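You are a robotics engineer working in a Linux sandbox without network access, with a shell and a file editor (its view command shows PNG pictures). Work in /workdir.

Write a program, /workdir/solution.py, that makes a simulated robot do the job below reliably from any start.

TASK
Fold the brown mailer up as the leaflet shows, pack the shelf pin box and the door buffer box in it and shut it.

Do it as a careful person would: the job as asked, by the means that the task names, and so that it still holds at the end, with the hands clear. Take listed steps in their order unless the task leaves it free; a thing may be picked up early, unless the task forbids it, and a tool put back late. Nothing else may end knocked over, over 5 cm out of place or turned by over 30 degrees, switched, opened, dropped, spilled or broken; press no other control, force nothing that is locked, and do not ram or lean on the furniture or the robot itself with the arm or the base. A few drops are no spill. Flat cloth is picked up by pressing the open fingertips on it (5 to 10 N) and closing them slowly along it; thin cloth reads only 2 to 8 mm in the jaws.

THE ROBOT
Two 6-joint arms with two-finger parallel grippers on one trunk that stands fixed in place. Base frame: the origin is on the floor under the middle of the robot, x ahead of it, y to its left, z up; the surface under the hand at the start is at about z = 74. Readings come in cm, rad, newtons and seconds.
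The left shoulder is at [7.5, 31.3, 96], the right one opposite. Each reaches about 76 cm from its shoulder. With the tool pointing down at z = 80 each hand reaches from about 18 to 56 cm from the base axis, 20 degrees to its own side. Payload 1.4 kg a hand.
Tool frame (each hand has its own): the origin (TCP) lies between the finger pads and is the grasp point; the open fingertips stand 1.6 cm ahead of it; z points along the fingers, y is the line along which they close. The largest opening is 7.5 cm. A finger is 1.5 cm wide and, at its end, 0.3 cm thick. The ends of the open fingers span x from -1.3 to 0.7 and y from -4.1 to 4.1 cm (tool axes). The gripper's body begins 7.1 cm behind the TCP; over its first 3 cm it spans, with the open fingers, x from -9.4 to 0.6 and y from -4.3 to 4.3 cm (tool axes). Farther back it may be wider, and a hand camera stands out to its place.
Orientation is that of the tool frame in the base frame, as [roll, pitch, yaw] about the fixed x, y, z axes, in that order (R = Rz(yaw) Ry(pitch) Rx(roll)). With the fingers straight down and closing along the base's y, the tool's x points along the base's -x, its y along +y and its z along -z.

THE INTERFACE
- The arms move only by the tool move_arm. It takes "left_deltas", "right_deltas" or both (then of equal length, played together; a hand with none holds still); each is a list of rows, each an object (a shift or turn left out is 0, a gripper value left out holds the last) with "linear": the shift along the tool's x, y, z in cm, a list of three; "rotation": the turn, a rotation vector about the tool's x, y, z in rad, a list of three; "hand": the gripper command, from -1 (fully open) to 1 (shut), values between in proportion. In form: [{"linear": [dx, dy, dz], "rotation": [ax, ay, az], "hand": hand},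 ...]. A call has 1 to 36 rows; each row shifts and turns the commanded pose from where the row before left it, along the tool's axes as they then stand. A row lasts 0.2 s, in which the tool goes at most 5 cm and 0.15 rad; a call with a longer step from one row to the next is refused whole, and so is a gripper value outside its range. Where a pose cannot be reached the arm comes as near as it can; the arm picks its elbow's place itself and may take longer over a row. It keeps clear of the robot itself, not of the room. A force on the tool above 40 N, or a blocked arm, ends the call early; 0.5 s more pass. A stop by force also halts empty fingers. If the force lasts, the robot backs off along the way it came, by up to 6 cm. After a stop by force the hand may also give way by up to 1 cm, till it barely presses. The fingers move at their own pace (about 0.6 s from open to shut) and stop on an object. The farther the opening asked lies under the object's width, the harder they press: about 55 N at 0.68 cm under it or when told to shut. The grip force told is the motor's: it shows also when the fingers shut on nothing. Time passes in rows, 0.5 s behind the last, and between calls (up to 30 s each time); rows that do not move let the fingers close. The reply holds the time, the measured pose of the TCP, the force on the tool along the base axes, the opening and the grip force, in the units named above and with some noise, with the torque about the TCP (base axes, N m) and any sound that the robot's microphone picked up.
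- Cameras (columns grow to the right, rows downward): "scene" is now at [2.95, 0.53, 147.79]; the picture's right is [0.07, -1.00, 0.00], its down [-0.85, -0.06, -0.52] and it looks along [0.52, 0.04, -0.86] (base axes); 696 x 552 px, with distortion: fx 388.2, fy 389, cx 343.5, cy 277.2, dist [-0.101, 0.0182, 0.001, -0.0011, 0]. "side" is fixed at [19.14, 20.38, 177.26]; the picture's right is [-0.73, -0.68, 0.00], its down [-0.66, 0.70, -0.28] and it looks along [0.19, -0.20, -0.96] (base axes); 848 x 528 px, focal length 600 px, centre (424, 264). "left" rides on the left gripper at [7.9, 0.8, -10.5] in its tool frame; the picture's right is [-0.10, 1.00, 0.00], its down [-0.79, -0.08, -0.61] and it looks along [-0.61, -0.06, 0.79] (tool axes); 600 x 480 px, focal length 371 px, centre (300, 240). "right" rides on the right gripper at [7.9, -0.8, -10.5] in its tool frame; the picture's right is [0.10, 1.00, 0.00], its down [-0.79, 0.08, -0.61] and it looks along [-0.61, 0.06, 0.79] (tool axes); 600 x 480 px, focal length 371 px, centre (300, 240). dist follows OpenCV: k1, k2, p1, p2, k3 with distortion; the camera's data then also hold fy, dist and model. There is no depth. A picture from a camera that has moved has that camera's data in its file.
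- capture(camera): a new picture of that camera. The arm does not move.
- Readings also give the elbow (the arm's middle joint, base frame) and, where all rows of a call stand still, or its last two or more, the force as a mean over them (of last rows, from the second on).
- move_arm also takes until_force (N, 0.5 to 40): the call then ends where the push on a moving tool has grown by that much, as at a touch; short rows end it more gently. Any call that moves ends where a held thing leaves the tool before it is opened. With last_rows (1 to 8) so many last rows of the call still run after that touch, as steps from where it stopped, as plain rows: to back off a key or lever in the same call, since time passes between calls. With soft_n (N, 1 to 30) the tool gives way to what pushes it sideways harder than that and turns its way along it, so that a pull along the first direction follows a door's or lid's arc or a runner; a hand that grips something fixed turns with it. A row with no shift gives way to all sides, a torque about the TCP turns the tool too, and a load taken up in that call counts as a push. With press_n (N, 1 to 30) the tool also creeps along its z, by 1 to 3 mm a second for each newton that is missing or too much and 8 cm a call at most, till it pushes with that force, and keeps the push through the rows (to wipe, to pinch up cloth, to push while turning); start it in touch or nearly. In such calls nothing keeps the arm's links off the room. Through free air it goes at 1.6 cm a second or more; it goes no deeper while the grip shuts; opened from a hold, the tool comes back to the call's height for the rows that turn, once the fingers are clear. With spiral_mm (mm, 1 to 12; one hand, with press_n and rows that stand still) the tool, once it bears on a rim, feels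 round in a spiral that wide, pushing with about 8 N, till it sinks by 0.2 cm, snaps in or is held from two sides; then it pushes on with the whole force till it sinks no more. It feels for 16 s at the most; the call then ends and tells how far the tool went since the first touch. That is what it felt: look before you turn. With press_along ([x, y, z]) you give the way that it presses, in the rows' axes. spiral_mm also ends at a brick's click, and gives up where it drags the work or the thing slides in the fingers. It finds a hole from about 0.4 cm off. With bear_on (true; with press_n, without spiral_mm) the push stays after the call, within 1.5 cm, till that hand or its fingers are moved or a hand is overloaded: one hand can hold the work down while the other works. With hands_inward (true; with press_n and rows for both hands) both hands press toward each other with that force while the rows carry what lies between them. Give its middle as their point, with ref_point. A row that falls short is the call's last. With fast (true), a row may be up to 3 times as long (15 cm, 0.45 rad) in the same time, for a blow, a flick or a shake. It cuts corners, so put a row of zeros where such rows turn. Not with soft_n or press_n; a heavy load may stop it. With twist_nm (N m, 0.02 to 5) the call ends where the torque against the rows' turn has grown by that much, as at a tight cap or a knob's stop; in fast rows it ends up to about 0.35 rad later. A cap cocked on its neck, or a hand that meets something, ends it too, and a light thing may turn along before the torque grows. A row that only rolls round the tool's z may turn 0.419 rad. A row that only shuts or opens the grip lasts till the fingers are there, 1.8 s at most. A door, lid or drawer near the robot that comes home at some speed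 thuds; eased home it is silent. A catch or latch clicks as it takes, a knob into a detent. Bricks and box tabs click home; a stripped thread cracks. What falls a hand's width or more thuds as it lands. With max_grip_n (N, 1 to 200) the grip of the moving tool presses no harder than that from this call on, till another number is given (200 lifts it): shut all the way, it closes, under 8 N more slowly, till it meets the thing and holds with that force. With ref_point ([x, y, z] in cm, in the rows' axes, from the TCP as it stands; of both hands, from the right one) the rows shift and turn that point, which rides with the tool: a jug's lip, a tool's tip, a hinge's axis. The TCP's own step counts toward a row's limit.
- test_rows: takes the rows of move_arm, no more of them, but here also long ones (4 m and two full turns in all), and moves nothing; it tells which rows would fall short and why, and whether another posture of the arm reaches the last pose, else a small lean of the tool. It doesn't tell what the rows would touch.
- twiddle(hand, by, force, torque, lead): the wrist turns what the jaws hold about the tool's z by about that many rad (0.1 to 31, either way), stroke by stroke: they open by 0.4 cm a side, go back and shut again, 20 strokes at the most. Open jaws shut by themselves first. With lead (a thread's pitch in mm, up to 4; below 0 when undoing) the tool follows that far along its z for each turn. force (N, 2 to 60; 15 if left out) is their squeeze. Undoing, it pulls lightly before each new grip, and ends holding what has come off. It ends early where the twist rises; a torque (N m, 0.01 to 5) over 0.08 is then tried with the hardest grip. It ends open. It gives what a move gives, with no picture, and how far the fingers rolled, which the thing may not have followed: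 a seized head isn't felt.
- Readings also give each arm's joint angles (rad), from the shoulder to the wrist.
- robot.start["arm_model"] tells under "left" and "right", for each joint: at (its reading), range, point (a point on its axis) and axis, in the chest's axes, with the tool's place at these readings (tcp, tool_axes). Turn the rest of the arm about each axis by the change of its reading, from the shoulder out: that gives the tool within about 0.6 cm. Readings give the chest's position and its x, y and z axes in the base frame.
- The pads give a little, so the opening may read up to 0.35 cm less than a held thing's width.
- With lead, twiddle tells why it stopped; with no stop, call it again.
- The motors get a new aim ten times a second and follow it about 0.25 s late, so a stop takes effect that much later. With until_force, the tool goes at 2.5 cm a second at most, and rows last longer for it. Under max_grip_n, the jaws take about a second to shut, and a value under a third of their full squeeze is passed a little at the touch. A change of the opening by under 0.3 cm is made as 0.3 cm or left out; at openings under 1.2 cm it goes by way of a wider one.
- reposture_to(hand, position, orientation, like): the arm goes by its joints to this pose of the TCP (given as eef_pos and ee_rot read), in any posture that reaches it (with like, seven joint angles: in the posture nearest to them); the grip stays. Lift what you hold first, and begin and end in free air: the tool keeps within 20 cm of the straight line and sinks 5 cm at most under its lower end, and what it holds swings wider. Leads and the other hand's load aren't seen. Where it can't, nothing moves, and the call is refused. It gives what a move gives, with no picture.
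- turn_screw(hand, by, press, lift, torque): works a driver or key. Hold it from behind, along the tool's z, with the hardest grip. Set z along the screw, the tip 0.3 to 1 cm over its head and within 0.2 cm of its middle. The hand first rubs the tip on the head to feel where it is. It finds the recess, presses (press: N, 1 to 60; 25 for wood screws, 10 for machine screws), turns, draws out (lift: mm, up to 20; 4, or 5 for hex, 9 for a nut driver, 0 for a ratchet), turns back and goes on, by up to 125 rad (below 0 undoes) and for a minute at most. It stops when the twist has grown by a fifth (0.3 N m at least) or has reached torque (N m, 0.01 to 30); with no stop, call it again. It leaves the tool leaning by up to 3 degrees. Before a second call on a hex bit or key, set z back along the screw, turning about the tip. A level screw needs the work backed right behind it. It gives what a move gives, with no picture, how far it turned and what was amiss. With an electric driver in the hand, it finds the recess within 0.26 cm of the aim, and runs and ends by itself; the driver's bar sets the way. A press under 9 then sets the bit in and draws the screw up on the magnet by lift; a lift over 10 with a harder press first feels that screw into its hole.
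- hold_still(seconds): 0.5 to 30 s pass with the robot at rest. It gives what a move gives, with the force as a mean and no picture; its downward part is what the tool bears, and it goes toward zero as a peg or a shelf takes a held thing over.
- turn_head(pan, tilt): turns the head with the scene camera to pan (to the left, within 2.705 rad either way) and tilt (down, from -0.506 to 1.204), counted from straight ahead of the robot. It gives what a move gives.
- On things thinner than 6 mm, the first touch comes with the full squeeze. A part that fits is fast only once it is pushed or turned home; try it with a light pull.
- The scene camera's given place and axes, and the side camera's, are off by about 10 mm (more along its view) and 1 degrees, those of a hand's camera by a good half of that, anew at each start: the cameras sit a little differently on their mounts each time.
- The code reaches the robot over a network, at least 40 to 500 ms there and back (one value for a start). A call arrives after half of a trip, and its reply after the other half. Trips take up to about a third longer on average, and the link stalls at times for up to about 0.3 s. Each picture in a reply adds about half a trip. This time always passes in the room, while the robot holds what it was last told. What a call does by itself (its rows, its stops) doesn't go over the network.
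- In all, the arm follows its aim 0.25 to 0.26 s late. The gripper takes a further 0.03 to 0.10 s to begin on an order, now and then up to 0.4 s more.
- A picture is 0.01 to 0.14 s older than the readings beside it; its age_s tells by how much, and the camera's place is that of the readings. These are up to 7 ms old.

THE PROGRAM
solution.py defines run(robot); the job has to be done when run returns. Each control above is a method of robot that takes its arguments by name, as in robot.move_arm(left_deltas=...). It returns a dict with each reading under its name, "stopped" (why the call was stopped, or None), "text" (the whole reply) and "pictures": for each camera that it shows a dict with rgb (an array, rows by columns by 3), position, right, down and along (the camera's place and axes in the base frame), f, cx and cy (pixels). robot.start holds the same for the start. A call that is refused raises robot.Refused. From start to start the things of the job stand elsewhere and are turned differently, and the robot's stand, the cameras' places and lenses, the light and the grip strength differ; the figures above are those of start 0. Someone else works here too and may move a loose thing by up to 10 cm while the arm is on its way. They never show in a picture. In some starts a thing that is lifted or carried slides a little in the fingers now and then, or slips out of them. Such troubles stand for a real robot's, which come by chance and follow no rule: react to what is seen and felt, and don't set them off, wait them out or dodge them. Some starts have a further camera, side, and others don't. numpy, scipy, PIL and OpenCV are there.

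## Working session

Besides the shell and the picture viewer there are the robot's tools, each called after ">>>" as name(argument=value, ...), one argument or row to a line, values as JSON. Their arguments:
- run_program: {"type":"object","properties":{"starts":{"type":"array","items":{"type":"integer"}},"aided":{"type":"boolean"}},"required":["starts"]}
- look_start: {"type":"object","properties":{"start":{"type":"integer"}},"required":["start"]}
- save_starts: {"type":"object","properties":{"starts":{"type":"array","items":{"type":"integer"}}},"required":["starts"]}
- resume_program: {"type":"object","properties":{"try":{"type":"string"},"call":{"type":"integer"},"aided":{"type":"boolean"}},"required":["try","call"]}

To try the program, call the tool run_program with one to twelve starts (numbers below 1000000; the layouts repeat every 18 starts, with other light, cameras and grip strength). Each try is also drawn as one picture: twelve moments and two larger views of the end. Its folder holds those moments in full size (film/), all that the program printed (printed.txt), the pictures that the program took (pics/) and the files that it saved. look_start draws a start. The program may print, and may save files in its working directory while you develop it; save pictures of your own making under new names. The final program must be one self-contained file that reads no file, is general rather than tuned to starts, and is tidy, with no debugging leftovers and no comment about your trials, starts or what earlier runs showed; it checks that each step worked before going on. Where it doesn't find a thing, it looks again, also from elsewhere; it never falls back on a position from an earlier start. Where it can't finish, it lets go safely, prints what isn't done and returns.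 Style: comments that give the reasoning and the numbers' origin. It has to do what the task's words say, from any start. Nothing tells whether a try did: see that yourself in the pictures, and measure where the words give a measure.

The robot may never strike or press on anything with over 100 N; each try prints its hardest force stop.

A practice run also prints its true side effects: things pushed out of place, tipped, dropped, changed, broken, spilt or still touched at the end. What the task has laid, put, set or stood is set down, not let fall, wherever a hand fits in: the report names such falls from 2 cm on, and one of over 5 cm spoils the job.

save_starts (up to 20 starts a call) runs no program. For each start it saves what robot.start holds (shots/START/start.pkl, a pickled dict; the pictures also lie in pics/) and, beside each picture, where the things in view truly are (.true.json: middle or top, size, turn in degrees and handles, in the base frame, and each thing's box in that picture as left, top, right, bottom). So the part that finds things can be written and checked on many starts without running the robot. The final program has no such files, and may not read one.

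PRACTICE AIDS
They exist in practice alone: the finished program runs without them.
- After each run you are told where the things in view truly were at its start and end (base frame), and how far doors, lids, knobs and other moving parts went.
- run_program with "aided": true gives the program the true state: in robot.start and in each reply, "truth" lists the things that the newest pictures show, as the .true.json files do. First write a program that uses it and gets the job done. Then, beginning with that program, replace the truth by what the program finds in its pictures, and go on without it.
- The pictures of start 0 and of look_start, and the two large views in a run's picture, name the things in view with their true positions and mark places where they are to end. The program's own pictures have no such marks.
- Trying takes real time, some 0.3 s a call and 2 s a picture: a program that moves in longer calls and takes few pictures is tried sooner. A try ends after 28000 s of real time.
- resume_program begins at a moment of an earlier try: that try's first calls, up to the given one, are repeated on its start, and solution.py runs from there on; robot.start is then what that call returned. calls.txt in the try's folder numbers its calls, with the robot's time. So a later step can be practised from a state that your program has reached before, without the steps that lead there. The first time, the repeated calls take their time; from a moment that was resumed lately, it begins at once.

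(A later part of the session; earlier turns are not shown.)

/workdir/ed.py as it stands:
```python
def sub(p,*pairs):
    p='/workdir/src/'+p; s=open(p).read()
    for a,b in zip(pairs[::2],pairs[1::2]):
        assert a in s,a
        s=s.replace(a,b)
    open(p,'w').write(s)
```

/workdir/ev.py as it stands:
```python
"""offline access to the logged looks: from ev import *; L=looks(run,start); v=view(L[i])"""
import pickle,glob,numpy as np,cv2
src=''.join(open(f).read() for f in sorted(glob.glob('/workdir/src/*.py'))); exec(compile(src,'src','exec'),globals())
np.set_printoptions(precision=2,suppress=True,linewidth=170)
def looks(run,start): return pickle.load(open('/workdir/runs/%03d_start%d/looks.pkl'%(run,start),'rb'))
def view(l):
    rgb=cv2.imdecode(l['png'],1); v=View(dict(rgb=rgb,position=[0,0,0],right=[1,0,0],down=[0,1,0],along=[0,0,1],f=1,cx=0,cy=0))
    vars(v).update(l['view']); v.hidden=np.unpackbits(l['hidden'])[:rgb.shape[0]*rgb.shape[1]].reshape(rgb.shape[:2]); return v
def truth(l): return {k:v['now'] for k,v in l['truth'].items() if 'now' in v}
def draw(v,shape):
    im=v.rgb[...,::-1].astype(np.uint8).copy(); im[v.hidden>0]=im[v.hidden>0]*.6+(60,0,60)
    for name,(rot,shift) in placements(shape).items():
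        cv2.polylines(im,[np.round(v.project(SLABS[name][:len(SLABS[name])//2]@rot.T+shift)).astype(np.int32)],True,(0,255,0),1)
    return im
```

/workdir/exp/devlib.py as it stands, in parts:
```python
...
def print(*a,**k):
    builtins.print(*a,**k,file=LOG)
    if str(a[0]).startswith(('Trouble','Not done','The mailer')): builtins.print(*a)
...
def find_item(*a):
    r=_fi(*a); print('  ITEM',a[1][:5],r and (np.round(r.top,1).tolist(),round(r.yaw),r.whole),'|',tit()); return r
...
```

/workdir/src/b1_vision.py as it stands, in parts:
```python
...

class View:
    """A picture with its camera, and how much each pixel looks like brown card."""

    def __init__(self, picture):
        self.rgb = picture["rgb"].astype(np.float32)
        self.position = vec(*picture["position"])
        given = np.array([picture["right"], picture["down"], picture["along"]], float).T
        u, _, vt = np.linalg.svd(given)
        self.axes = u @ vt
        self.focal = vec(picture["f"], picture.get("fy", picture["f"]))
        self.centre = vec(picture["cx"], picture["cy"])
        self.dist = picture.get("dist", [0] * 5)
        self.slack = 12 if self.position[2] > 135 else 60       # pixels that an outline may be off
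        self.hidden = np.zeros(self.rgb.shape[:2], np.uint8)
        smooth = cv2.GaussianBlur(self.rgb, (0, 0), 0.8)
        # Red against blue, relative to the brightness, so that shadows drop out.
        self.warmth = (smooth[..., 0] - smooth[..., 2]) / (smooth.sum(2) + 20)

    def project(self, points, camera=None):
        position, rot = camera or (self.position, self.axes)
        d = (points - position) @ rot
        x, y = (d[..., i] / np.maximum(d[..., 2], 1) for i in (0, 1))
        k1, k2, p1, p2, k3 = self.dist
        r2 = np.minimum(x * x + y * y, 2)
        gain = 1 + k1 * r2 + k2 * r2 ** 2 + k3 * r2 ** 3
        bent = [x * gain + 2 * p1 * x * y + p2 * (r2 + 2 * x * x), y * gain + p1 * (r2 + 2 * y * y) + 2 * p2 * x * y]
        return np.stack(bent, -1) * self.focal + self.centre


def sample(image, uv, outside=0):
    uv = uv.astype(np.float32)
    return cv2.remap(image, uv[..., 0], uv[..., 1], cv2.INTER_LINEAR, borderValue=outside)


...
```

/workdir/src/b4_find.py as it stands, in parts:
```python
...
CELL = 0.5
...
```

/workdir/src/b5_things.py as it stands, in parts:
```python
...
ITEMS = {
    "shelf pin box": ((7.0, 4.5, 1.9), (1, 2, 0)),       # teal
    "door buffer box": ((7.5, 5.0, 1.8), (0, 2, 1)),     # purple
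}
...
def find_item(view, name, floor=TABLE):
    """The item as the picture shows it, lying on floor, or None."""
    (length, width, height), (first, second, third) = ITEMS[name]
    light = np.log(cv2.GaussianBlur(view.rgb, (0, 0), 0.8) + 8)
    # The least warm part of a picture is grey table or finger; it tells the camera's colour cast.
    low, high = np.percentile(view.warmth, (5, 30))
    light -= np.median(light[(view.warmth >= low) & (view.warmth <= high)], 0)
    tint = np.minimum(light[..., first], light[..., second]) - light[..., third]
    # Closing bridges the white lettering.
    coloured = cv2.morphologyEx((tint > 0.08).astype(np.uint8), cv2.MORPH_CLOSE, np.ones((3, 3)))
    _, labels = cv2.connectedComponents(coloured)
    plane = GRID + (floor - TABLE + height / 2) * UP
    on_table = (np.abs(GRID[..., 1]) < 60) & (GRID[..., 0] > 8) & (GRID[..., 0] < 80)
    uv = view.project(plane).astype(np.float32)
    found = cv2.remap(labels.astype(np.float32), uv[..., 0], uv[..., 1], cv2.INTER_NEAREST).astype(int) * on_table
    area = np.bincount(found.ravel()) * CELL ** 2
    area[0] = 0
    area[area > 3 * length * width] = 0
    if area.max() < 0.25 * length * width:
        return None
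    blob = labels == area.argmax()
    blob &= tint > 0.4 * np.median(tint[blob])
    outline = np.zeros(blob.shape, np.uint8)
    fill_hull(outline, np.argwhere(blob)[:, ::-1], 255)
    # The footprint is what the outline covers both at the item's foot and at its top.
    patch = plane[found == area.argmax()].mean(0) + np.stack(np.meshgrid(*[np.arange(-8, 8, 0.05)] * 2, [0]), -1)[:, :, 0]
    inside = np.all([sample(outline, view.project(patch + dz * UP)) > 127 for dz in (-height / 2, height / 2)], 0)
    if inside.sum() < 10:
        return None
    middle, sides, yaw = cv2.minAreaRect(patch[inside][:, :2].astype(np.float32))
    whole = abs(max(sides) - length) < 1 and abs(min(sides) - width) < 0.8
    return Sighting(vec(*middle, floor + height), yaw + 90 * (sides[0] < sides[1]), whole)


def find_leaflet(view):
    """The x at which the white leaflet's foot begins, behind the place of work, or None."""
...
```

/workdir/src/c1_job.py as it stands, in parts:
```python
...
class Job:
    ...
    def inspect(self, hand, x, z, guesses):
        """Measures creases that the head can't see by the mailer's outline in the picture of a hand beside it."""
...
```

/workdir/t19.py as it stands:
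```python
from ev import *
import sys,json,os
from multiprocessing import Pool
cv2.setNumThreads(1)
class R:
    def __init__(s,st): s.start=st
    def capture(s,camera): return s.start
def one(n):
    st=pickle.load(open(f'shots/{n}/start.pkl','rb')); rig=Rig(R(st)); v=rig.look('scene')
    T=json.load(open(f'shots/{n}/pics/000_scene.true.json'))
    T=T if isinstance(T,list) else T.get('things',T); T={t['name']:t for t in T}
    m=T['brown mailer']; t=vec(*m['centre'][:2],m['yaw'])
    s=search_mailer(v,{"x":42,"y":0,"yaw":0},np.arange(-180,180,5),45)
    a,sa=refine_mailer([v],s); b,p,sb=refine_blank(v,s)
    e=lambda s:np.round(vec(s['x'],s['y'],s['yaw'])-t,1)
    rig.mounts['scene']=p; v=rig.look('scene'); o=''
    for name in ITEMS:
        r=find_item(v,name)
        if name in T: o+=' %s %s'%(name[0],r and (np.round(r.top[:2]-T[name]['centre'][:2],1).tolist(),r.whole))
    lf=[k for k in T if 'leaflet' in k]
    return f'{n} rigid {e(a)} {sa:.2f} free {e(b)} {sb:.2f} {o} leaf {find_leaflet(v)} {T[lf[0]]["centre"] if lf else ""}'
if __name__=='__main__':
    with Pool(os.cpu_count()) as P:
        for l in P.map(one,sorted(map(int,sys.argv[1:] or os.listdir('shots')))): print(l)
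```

```bash
cd /workdir && cat > t22.py <<'X'
import cv2,glob,numpy as np
rows=[]
for f in sorted(glob.glob('shots/*/pics/000_*.png')):
    im=cv2.imread(f).astype(np.float32); cam=f.split('_')[-1][:-4]; n=f.split('/')[1]
    s=cv2.GaussianBlur(im,(0,0),1); w=(s[...,2]-s[...,0])/(s.sum(2)+20); lo,hi=np.percentile(w,(3,12)); g=np.median(s[(w>=lo)&(w<=hi)],0)
    y=im.mean(2); hp=y-cv2.GaussianBlur(y,(0,0),1.); mp=cv2.GaussianBlur(y,(0,0),1)-cv2.GaussianBlur(y,(0,0),2); lp=cv2.GaussianBlur(y,(0,0),3)-cv2.GaussianBlur(y,(0,0),6)
    wn=np.median(np.abs(w-cv2.GaussianBlur(w,(0,0),3)))
    rows.append(dict(f=f,cam=cam,n=n,warm=np.log(g[2]/g[0]),green=np.log(g[1]**2/g[0]/g[2])/2,bright=np.percentile(y,70),clip=(im.max(2)>250).mean(),noise=np.median(np.abs(hp)),wn=wn*100,sharp=np.percentile(np.abs(mp),99.5)/np.percentile(np.abs(lp),99.5)))
pick=[]
for k in ('warm','green','bright','clip','noise','wn','sharp'):
    v=np.array([r[k] for r in rows]); o=np.argsort(v)
    print(k,np.round(np.percentile(v,[1,5,50,95,99]),2),' '.join('%s%s:%.2f'%(rows[i]['n'],rows[i]['cam'][:2],v[i]) for i in list(o[:5])+list(o[-5:])))
    pick+=[(k,o[0])]*(k in('warm','bright','sharp'))+[(k,o[-1])]*(k!='sharp')+[(k,o[-2])]*(k in('warm','clip'))+[(k,o[1])]*(k=='sharp')
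ims=[]
for k,i in pick[:12]:
    im=cv2.resize(cv2.imread(rows[i]['f']),(440,350)); cv2.putText(im,'%s %s %s'%(k,rows[i]['n'],rows[i]['cam']),(5,20),0,.7,(0,0,255),2); ims.append(im)
cv2.imwrite('v/m.png',np.vstack([np.hstack(ims[i:i+4]) for i in (0,4,8)]))
X
python3 t22.py
```

```text
warm [-0.23 -0.18 -0.07  0.03  0.08] 416si:-0.43 522le:-0.35 424le:-0.32 417si:-0.31 523si:-0.28 215ri:0.10 462ri:0.10 428ri:0.11 486ri:0.12 15le:0.14
green [-0.06 -0.05 -0.03 -0.    0.01] 480si:-0.07 15le:-0.07 409sc:-0.06 414si:-0.06 474sc:-0.06 491si:0.01 483ri:0.01 416si:0.01 202sc:0.01 427ri:0.01
bright [112.52 120.67 141.33 173.67 187.67] 526sc:94.67 13sc:105.00 426le:106.00 465si:106.00 453sc:108.67 434le:194.33 431le:200.67 11si:204.33 457si:222.33 467le:224.67
clip [0.   0.   0.   0.06 0.13] 465si:0.00 0le:0.00 211le:0.00 537le:0.00 536le:0.00 427ri:0.14 8sc:0.14 11si:0.23 457si:0.27 467le:0.30
noise [0.4  0.46 0.82 1.38 1.54] 413ri:0.38 207ri:0.39 531ri:0.39 530le:0.39 425ri:0.39 530sc:1.59 403si:1.60 498sc:1.66 524sc:1.67 446si:1.82
wn [0.06 0.07 0.11 0.19 0.22] 413ri:0.05 531ri:0.05 402ri:0.06 453ri:0.06 467ri:0.06 423sc:0.22 498sc:0.23 442sc:0.23 524sc:0.24 530sc:0.24
sharp [0.62 0.68 0.84 1.04 1.14] 16ri:0.61 443ri:0.61 405le:0.61 536le:0.61 482ri:0.61 454si:1.18 521si:1.18 403si:1.19 446si:1.19 408si:1.24
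```

View /workdir/v/m.png

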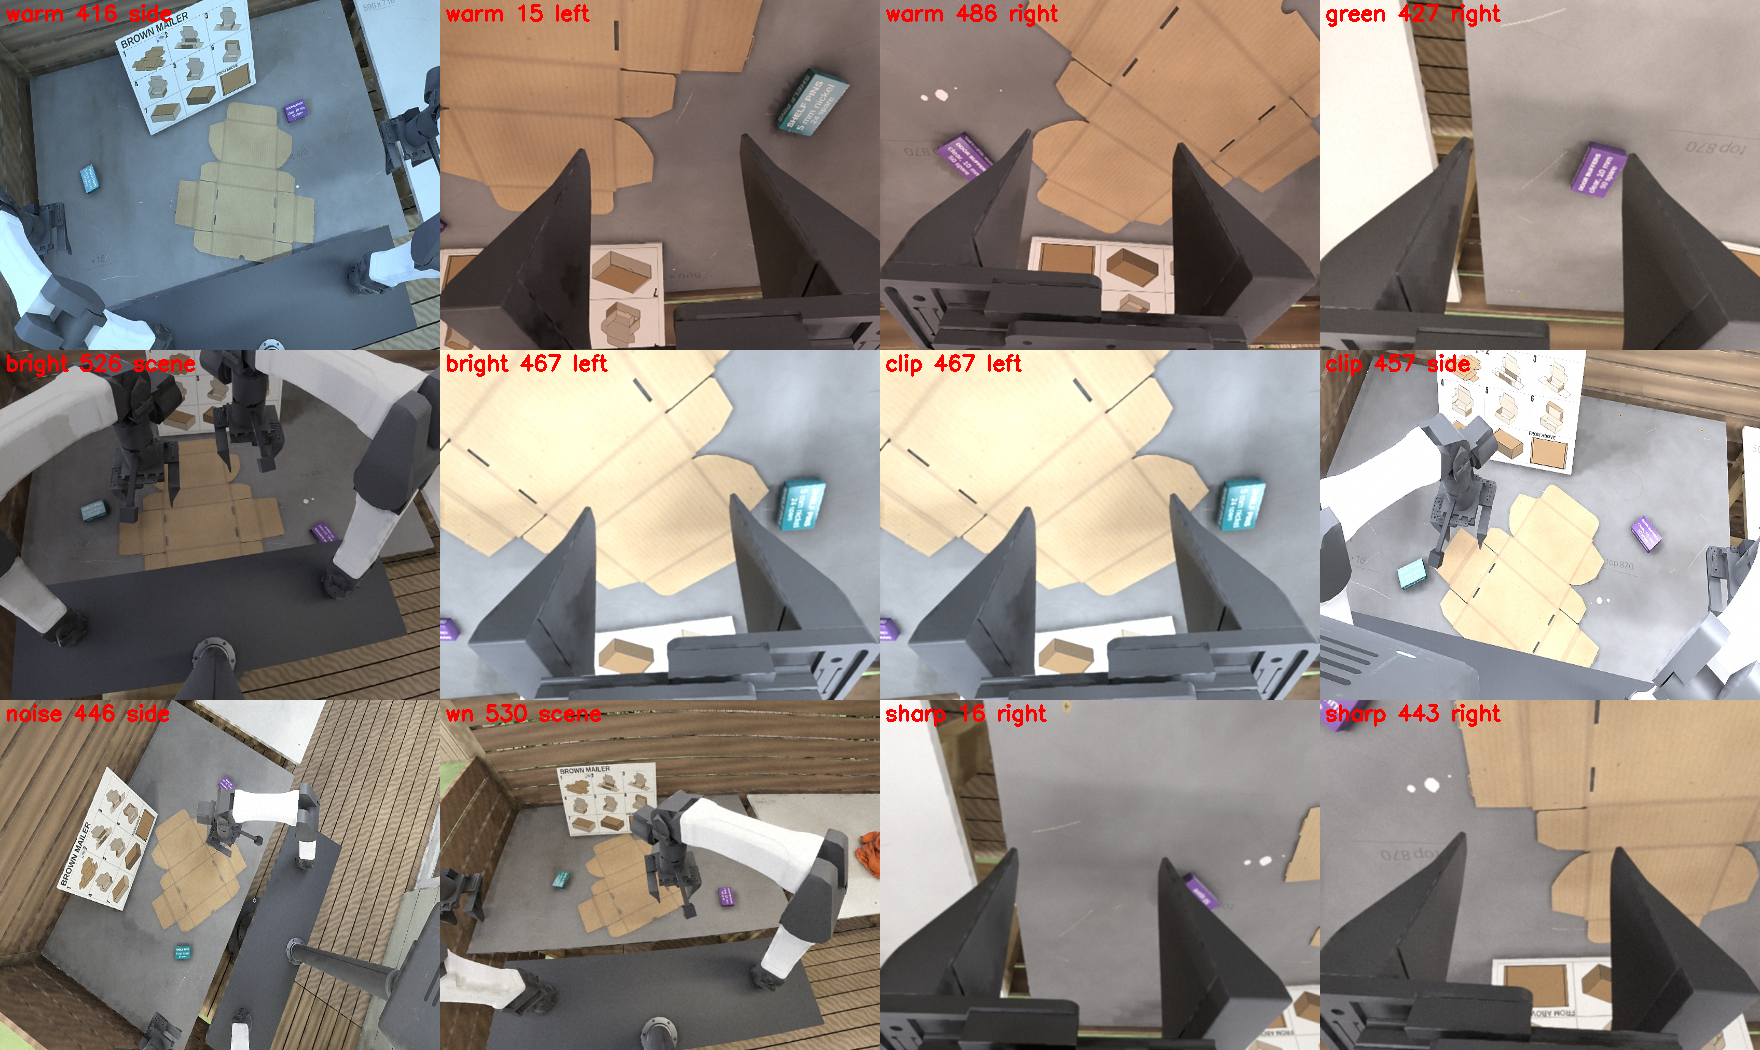

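```bash
cd /workdir && rm -rf old/src80 && cp -r src old/src80 && python3 - <<'X'
from ed import sub
sub('b1_vision.py','''class View:''','''def warmth_of(rgb):
    """Red against blue, relative to the brightness, so that shadows drop out."""
    smooth = cv2.GaussianBlur(rgb, (0, 0), 0.8)
    return (smooth[..., 0] - smooth[..., 2]) / (smooth.sum(2) + 20)


def white_balanced(rgb):
    """Takes out a camera's colour cast. Of the least warm part of a picture, the lighter half is the grey table."""
    warmth, light = warmth_of(rgb), rgb.max(2)
    low, high = np.percentile(warmth[light < 250], (8, 32))
    grey = (warmth >= low) & (warmth <= high) & (light < 250)
    cast = rgb[grey & (light >= np.median(light[grey]))].mean(0)
    balanced = rgb * (cast.mean() / cast)
    # A channel at the end of its range may have been as light as the lightest, so white stays white.
    clipped = np.clip((rgb - 235) / 15, 0, 1)
    return balanced + clipped * (balanced.max(2, keepdims=True) - balanced)


class View:''',
'''        self.rgb = picture["rgb"].astype(np.float32)
''','''        self.rgb = white_balanced(picture["rgb"].astype(np.float32))
        self.warmth = warmth_of(self.rgb)
''','''        smooth = cv2.GaussianBlur(self.rgb, (0, 0), 0.8)
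        # Red against blue, relative to the brightness, so that shadows drop out.
        self.warmth = (smooth[..., 0] - smooth[..., 2]) / (smooth.sum(2) + 20)
''','')
sub('b5_things.py','''    # The least warm part of a picture is grey table or finger; it tells the camera's colour cast.
    low, high = np.percentile(view.warmth, (5, 30))
    light -= np.median(light[(view.warmth >= low) & (view.warmth <= high)], 0)
''','')
X
cat > t23.py <<'X'
"""regression of vision on logged looks, old src vs new, with synthetic casts"""
import pickle,glob,numpy as np,cv2,os,sys
from multiprocessing import Pool
cv2.setNumThreads(1)
def load(d):
    g={}; exec(''.join(open(f).read() for f in sorted(glob.glob(d+'/*.py'))),g); return g
G=[load('old/src80'),load('src')]
CAST=dict(none=(1,1,1),blue=(.62,1,1.4),red=(1.35,1,.65),bright=(1.55,1.55,1.55),dark=(.55,.55,.55))
def view(g,l,c):
    rgb=cv2.imdecode(l['png'],1).astype(float)
    if c!='none':
        k=135/np.percentile(rgb.mean(2),60); rgb=np.clip(rgb*k*CAST[c],0,255).round()
    v=g['View'](dict(rgb=rgb,position=[0,0,0],right=[1,0,0],down=[0,1,0],along=[0,0,1],f=1,cx=0,cy=0))
    vars(v).update(l['view']); v.hidden=np.unpackbits(l['hidden'])[:rgb.shape[0]*rgb.shape[1]].reshape(rgb.shape[:2]); return v
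class FR:
    def __init__(s,v): s.v=v
    def travel(s,**k): pass
    def turn_head(s,p): pass
    def look(s,c): return s.v
def one(d):
    L=pickle.load(open(d+'/looks.pkl','rb')); out=[]
    for l in L:
        T={k:v['now'] for k,v in l['truth'].items() if 'now' in v}; who=l['who']
        if not any(w in who for w in('hover','crease_wing','inspect_lid','inspect<fold_ears','look<survey')): continue
        for c in CAST:
            if '301' in d and c!='none': continue
            for i,g in enumerate(G):
                v=view(g,l,c); job=g['Job'](FR(v)); job.shape=dict(l['shape']); job.park=lambda:0
                if 'hover' in who:
                    name=min(g['ITEMS'],key=lambda n:np.linalg.norm(np.array(l['truth'][n]['centre'])-v.position)); r=g['find_item'](v,name)
                    out.append(('item',c,i,bool(r and r.whole and np.linalg.norm(r.top[:2]-l['truth'][name]['centre'][:2])<2.5),d,l['n']))
                elif 'survey' in who:
                    a=g['find_leaflet'](v); b=G[0]['find_leaflet'](view(G[0],l,'none')); out.append(('leaflet',c,i,a is not None and abs(a-b)<1.1,d,l['n']))
                    for name in g['ITEMS']:
                        r=g['find_item'](v,name); out.append(('sitem',c,i,bool(r and np.linalg.norm(r.top[:2]-l['truth'][name]['centre'][:2])<2.5),d,l['n']))
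                elif 'inspect_lid' in who:
                    job.look=lambda:0; a=g['inspect_lid'](job); out.append(('lid',c,i,abs(a-T['lid'])<7,d,l['n']))
                elif 'fold_ears' in who:
                    h=l['camera']; ears=[h+' back ear',h+' front ear']
                    job.inspect(h,11,15,[{"front":job.shape["front"]-4,**dict(zip(ears,a))} for a in ((90,90),(20,90),(90,20),(55,90),(90,55))])
                    out.append(('ears',c,i,all(abs(job.shape[e]-T[e])<14 for e in ears),d,l['n']))
    for l in L:
        T={k:v['now'] for k,v in l['truth'].items() if 'now' in v}
        if l['camera']=='scene' and T['left wing']>90 and T['right wing']<30 and l['shape']['right wing']<30:
            for c in CAST:
                if '301' in d and c!='none': continue
                for i,g in enumerate(G):
                    job=g['Job'](FR(view(g,l,c))); job.shape=dict(l['shape']); job.park=lambda:0
                    try: job.look([{}, {"lid":0,"right wing":55}],lid=8); ok=job.shape['right wing']<30 and abs(job.shape['lid']-T['lid'])<5
                    except Exception: ok=False
                    out.append(('wing',c,i,ok,d,l['n']))
    return out
if __name__=='__main__':
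    with Pool(2) as P: R=sum(P.map(one,sorted(glob.glob('runs/080_*'))),[])
    for k in sorted({r[0] for r in R}):
        print(k.ljust(8),' '.join('%s %s'%(c,'->'.join('%d'%sum(not r[3] for r in R if r[:3]==(k,c,i)) for i in (0,1))) for c in CAST),'bad of',sum(r[:3]==(k,'none',0) for r in R))
    print([(r[0],r[1],r[4][-3:],r[5]) for r in R if r[2]==1 and not r[3]][:40])
X
time python3 t23.py
```

```text
multiprocessing.pool.RemoteTraceback: 
"""
Traceback (most recent call last):
  File "/workdir/t23.py", line 44, in one
    if l['camera']=='scene' and T['left wing']>90 and T['right wing']<30 and l['shape']['right wing']<30:
                                ~^^^^^^^^^^^^^
KeyError: 'left wing'
"""

The above exception was the direct cause of the following exception:

Traceback (most recent call last):
  File "/workdir/t23.py", line 54, in <module>
    with Pool(2) as P: R=sum(P.map(one,sorted(glob.glob('runs/080_*'))),[])
                             ~~~~~^^^^^^^^^^^^^^^^^^^^^^^^^^^^^^^^^^^^^
KeyError: 'left wing'

real	0m10.885s
user	0m18.800s
sys	0m1.535s
```

```bash
cd /workdir && sed -i "s/T\['left wing'\]>90 and T\['right wing'\]<30 and l\['shape'\]\['right wing'\]<30/T.get('left wing',0)>90 and T['right wing']<30 and l['shape']['right wing']<30/" t23.py && python3 -c "
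from ev import *
print(sorted({l['who'] for l in looks(80,302)}))"; sed -n 1,65p src/c4_sides.py; time python3 t23.py
```

```text
['hover<drag_item', 'hover<pack', 'inspect<_inspected', 'look<_jlooked', 'pack<f', 'sight_item<make_room', 'sight_item<put_aside', 'survey<f']


# ---------------------------------------------------------------- ears and sides

EAR_IN = 75     # an ear that sticks out farther than this holds its side down


def sweep_ear(job, hand, wall):
    """Sweeps an ear round with the closed fingers."""
    rig, s, t, ear = job.rig, SIGN[hand], 1 if wall == "back" else -1, f"{hand} {wall} ear"

    def at(angle, moment=YIELD["ear"]):
        # Pushed hard high up, an ear would tip its wall inward and dig into the side panel. So at the front the
        # tip begins low and leads the way; at the back, where the lid's wing allows no such lean, it begins far out.
        # At a lean of 43 degrees the fingers' slanting edge stands upright, like a rod.
        first, last = ((4.2, 1.3, 39, 15), (4.2, 3.5, 43, 0)) if wall == "front" else ((5.2, 2.6, 47, 2), (4.2, 3.5, 43, 6))
        radius, height, lean, forward = (np.interp(angle, [50, 110], ends) for ends in zip(first, last))
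        rot, shift = job.frame(ear, **{ear: angle})
        tip = rot @ vec(s * (EAR_X + radius), t * (HALF_Y + height), -0.6) + shift
        return job.pose(tip, leaning(hand, lean, forward), s * ALONG_X, push=rot[:, 2] * moment / radius)

    rot, shift = job.frame(ear, **{ear: min(job.shape[ear], 0)})
    behind = np.max(t * (SLABS[ear] @ rot.T + shift)[:, 1]) + 1.9
    start = job.shifted(at(0, 0), 0, t * behind - job.local(at(0).tip)[1], 0)
    beside = job.shifted(start, s * (EAR_X + EAR + 3) - job.local(start.tip)[0], 0, 0)
    rig.travel(**{hand: job.shifted(beside, 0, -3 * t, 8)})
    rig.move(hand, beside, start)
    # The ear keeps 0.6 of its bend, and its wall gives way by some degrees, the back wall most.
    rig.move(hand, *[at(angle) for angle in np.linspace(0, 164 if wall == "back" else 155, 11)], step=0.6)
    if rig.lag(hand) > 3:
        rig.move(hand, start, beside)
        raise Trouble(f"the {ear} doesn't give way")
    rig.wait(10)
    rig.move(hand, *[at(angle, 0) for angle in (130, 110, 90, 65)], step=1)
    rig.move(hand, job.shifted(rig.goal[hand], 2 * s, 0, 0), job.shifted(rig.goal[hand], 3 * s, 0, 6))
    job.shape[ear] = 90


def fold_ears(job, hand):
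    holder, ears = OTHER[hand], [f"{hand} {wall} ear" for wall in ("back", "front")]
    put_mailer(job, box_x(job), 1.6, **FOLDED)
    job.press({holder: job.pose((SIGN[holder] * 3, -2.5, CARD), leaning(holder, 12, 8), -ALONG_Y)}, 22)
    for wall in ("back", "front"):
        if job.shape[f"{hand} {wall} ear"] < EAR_IN:
            sweep_ear(job, hand, wall)
    job.lift_off(holder)
    job.look(**FOLDED)
    likely = (90, 90), (90, 40), (90, 0), (40, 90), (0, 90), (40, 40), (0, 0)
    job.inspect(hand, 11, 15, [{"front": job.shape["front"] - 4, **dict(zip(ears, angles))} for angles in likely])
    if min(job.shape[ear] for ear in ears) < EAR_IN:
        raise Trouble(f"an ear on the {hand} sprang back")


def right_front_wall(job):
    """Folding the ears has pushed the wall out by some ten degrees, and its crease's friction keeps it there."""
    job.look(**FOLDED)
    hold_by_front(job, "right")
    job.rig.move("right", *[on_front(job, "right", front=angle).but(push=-12 * UP) for angle in (98, 98, 98, 88)], step=0.6)
    job.let_go("right", 4)
    job.inspect("right", 11, 15, [{"front": angle} for angle in (86, 72)])
    if job.shape["front"] < 81:
        raise Trouble("the front wall leans outward, and the sides would jam on its ears")


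def hold_by_ear(job, hand):
item     none 1->2 blue 2->1 red 3->1 bright 3->3 dark 1->1 bad of 46
wing     none 1->0 blue 2->0 red 0->0 bright 0->0 dark 1->0 bad of 12
[('item', 'none', '210', 268), ('item', 'bright', '210', 268), ('item', 'bright', '302', 266), ('item', 'none', '306', 256), ('item', 'blue', '306', 256), ('item', 'red', '306', 256), ('item', 'bright', '306', 256), ('item', 'dark', '306', 256)]
real	0m32.830s
user	0m55.811s
sys	0m2.333s
```

```bash
cd /workdir && python3 - <<'X'
s=open('t23.py').read()
s=s.replace("; who=l['who']\n","""; who=l['who']
        if 'inspect' in who: who='inspect_lid' if T.get('right wing',0)>80 else 'inspect<fold_ears' if T.get(l['camera']+' back ear',0)>40 else ''
        if l is L[10]: who='look<survey'
""").replace("((90,90),(20,90),(90,20),(55,90),(90,55))","((90, 90), (90, 40), (90, 0), (40, 90), (0, 90), (40, 40), (0, 0))")
open('t23.py','w').write(s)
X
cat > t21.py <<'X'
from ev import *
ims=[]
for st,n in ((210,268),(306,256),(302,266)):
    l=[x for x in looks(80,st) if x['n']==n][0]; v=view(l)
    name=min(ITEMS,key=lambda n:np.linalg.norm(np.array(l['truth'][n]['centre'])-v.position)); r=find_item(v,name); print(name,r and vars(r),l['truth'][name]['centre'])
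    (length, width, height), (first, second, third) = ITEMS[name]
    light = np.log(cv2.GaussianBlur(v.rgb, (0, 0), 0.8) + 8); tint = np.minimum(light[..., first], light[..., second]) - light[..., third]
    im=np.clip(v.rgb[...,::-1],0,255).astype(np.uint8).copy(); im[cv2.morphologyEx((tint>.08).astype(np.uint8),cv2.MORPH_GRADIENT,np.ones((2,2)))>0]=(0,255,0); ims.append(im)
cv2.imwrite('v/m.png',np.hstack(ims))
X
python3 t21.py; time python3 t23.py
```

```text
door buffer box {'top': array([ 41.2 , -47.83,  75.8 ]), 'yaw': 142.79205703735352, 'whole': True} [43.6, -47.1, 74.9]
shelf pin box {'top': array([35.99, 40.21, 75.9 ]), 'yaw': 142.88308715820312, 'whole': True} [38.4, 38.9, 74.9]
shelf pin box {'top': array([36.91, 40.61, 75.9 ]), 'yaw': 34.114463806152344, 'whole': True} [38.0, 40.5, 74.9]
ears     none 0->0 blue 0->0 red 0->0 bright 0->0 dark 0->0 bad of 36
item     none 1->2 blue 2->1 red 3->1 bright 3->3 dark 1->1 bad of 46
leaflet  none 0->1 blue 11->0 red 0->0 bright 10->5 dark 0->0 bad of 12
lid      none 0->0 blue 0->0 red 0->0 bright 1->0 dark 0->0 bad of 33
sitem    none 0->2 blue 2->1 red 7->0 bright 2->2 dark 0->1 bad of 24
wing     none 1->0 blue 2->0 red 0->0 bright 0->0 dark 1->0 bad of 12
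[('leaflet', 'bright', '190', 26), ('sitem', 'none', '210', 26), ('sitem', 'blue', '210', 26), ('sitem', 'bright', '210', 26), ('sitem', 'dark', '210', 26), ('item', 'none', '210', 268), ('item', 'bright', '210', 268), ('leaflet', 'bright', '219', 26), ('sitem', 'bright', '219', 26), ('leaflet', 'none', '301', 26), ('sitem', 'none', '301', 26), ('leaflet', 'bright', '302', 26), ('item', 'bright', '302', 266), ('leaflet', 'bright', '304', 26), ('leaflet', 'bright', '305', 26), ('item', 'none', '306', 256), ('item', 'blue', '306', 256), ('item', 'red', '306', 256), ('item', 'bright', '306', 256), ('item', 'dark', '306', 256)]
real	2m46.568s
user	4m58.101s
sys	0m2.522s
```

View /workdir/v/m.png

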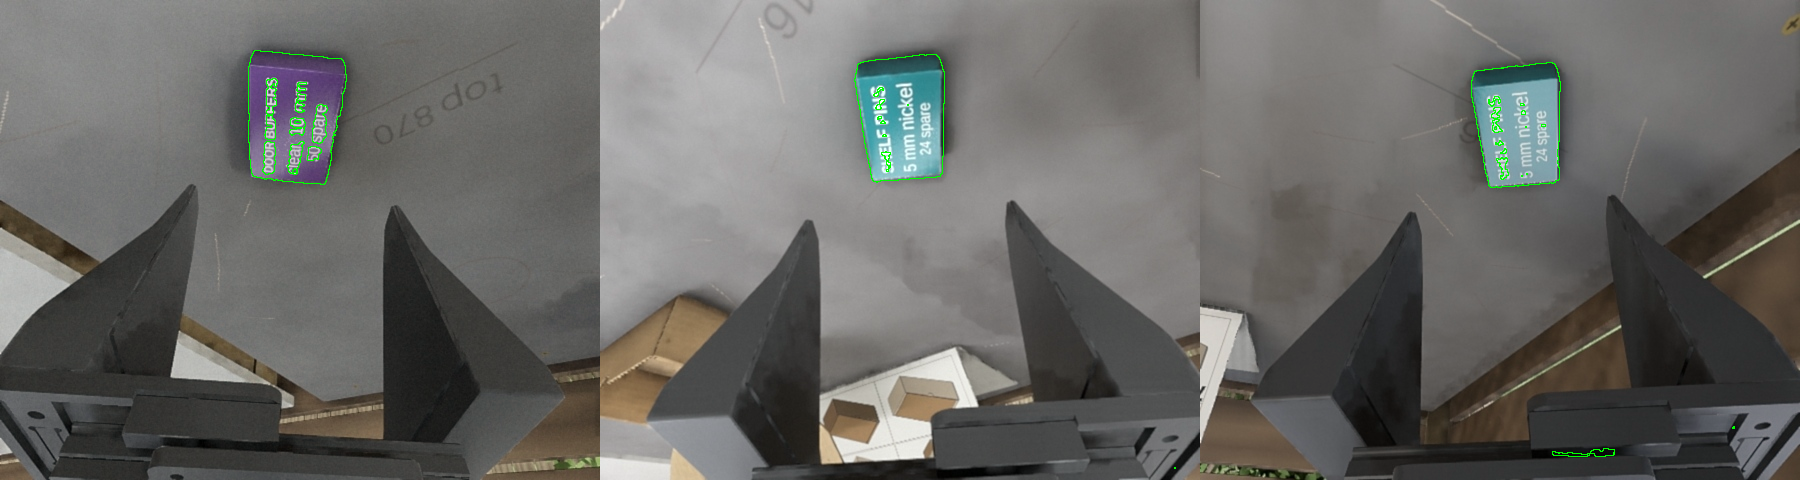

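```bash
cd /workdir && cat > t21.py <<'X'
import t23
from ev import *
ims=[]
for st,c in ((301,'none'),(219,'bright'),(302,'bright')):
    l=looks(80,st)[10]; v=t23.view(t23.G[1],l,c); print(st,find_leaflet(v),t23.G[0]['find_leaflet'](t23.view(t23.G[0],l,'none')))
    im=np.clip(v.rgb[...,::-1],0,255).astype(np.uint8).copy()
    for name in ITEMS:
        r=find_item(v,name); print(name,r and vars(r),l['truth'][name]['centre'])
        (length, width, height), (first, second, third) = ITEMS[name]
        light = np.log(cv2.GaussianBlur(v.rgb, (0, 0), 0.8) + 8); tint = np.minimum(light[..., first], light[..., second]) - light[..., third]
        im[cv2.morphologyEx((tint>.08).astype(np.uint8),cv2.MORPH_GRADIENT,np.ones((2,2)))>0]=(0,255,0) if first else (0,0,255)
    ims.append(im[:480,48:648])
cv2.imwrite('v/m.png',np.hstack(ims))
X
python3 t21.py; grep -n -A8 "^def flat_x\|^def box_x" src/c3_walls.py
```

```text
301 64.0 46.0
shelf pin box {'top': array([12.54, 36.68, 75.9 ]), 'yaw': 90.0, 'whole': False} [59.4, 39.4, 74.9]
door buffer box {'top': array([ 48.01, -44.8 ,  75.8 ]), 'yaw': 164.74471282958984, 'whole': True} [47.2, -44.2, 74.9]
219 None 78.5
shelf pin box {'top': array([50.29, 46.48, 75.9 ]), 'yaw': 143.28579330444336, 'whole': False} [53.0, 47.8, 74.9]
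door buffer box {'top': array([ 43.09, -28.72,  75.8 ]), 'yaw': 80.21759033203125, 'whole': False} [44.9, -29.7, 74.9]
302 None 74.0
shelf pin box {'top': array([38.21, 24.96, 75.9 ]), 'yaw': 29.931509017944336, 'whole': False} [39.1, 25.2, 74.9]
door buffer box {'top': array([ 50.97, -43.64,  75.8 ]), 'yaw': 165.96376037597656, 'whole': True} [52.2, -43.8, 74.9]
13:def flat_x(job):
14-    """Where the blank lies for the back wall: the wing within reach, the base clear of the deck."""
15-    return np.clip(job.far_limit - TUCK_Y - TUCK, 27, 29.7)
16-
17-
18:def box_x(job):
19-    """Where the rest is done: the front wall's edge clear of the deck, the leaning lid clear of the leaflet."""
20-    return np.clip(job.far_limit - 20, 40.2, 40.7)
21-
22-
23-def by_one_finger(job, hand, point, lean, gap, push, which, forward=0):
24-    """A pose from the end of its inner finger (which = 1) or outer finger (-1), with the jaws across the mailer."""
25-    outward = vec(SIGN[hand] * cos(lean), 0, -sin(lean))
26-    return job.pose(point + which * outward * (gap + FINGER) / 2, leaning(hand, lean, forward), -ALONG_Y, gap, push)
```

View /workdir/v/m.png

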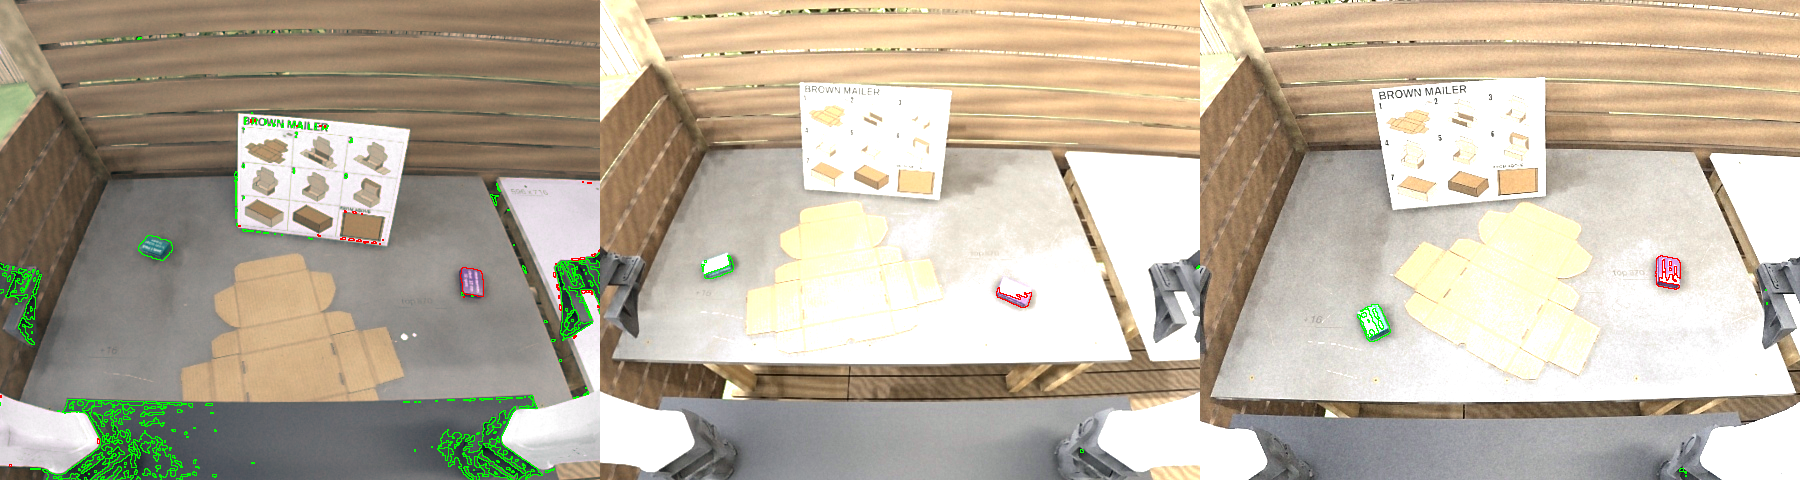

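```bash
cd /workdir && python3 - <<'X'
from ed import sub
sub('b1_vision.py','''    cast = rgb[grey & (light >= np.median(light[grey]))].mean(0)
    balanced = rgb * (cast.mean() / cast)
''','''    # In the sRGB curve, a gain on the light is a gain on the value plus 14.
    cast = rgb[grey & (light >= np.median(light[grey]))].mean(0) + 14
    balanced = np.maximum((rgb + 14) * (cast.mean() / cast) - 14, 0)
''')
sub('b5_things.py','''    area = np.bincount(found.ravel()) * CELL ** 2
    area[0] = 0
    area[area > 3 * length * width] = 0
    if area.max() < 0.25 * length * width:
        return None
    blob = labels == area.argmax()
''','''    size = np.bincount(found.ravel()) * CELL ** 2 / (length * width)
    strength = np.bincount(found.ravel(), sample(tint, uv).ravel() - 0.08) * (size > 0.25) * (size < 3)
    strength[0] = 0
    if strength.max() <= 0:
        return None
    blob = labels == strength.argmax()
''','plane[found == area.argmax()]','plane[found == strength.argmax()]',
'cv2.GaussianBlur(view.rgb, (0, 0), 0.8) + 8)','cv2.GaussianBlur(view.rgb, (0, 0), 0.8) + 14)')
X
sed -i 's/0.8) + 8)/0.8) + 14)/' t21.py; sed -i 's/<2.5)/<3.2)/g' t23.py; python3 t21.py | head -3;  python3 t23.py; python3 t19.py | awk '{for(i=1;i<=NF;i++) if($i=="free"){for(j=i;j<=NF;j++) if($j ~ /\]$/){print $1,$(j+1);break}}}' | sort -k2 -n | head -8
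```

```text
301 64.0 46.0
shelf pin box {'top': array([60.08, 38.87, 75.9 ]), 'yaw': 68.19851684570312, 'whole': False} [59.4, 39.4, 74.9]
door buffer box {'top': array([ 47.46, -44.65,  75.8 ]), 'yaw': 164.74471282958984, 'whole': True} [47.2, -44.2, 74.9]
ears     none 0->0 blue 0->0 red 0->0 bright 0->0 dark 0->0 bad of 36
item     none 0->0 blue 0->0 red 3->0 bright 2->1 dark 0->0 bad of 46
leaflet  none 0->1 blue 11->0 red 0->0 bright 10->5 dark 0->0 bad of 12
lid      none 0->0 blue 0->0 red 0->0 bright 1->0 dark 0->0 bad of 33
sitem    none 0->1 blue 1->1 red 6->0 bright 0->1 dark 0->1 bad of 24
wing     none 1->0 blue 2->0 red 0->0 bright 0->0 dark 1->0 bad of 12
[('leaflet', 'bright', '190', 26), ('sitem', 'none', '210', 26), ('sitem', 'blue', '210', 26), ('sitem', 'bright', '210', 26), ('sitem', 'dark', '210', 26), ('leaflet', 'bright', '219', 26), ('leaflet', 'none', '301', 26), ('leaflet', 'bright', '302', 26), ('item', 'bright', '302', 266), ('leaflet', 'bright', '304', 26), ('leaflet', 'bright', '305', 26)]
400 0.77
401 0.77
538 0.77
526 0.78
419 0.80
424 0.81
433 0.81
467 0.81
```

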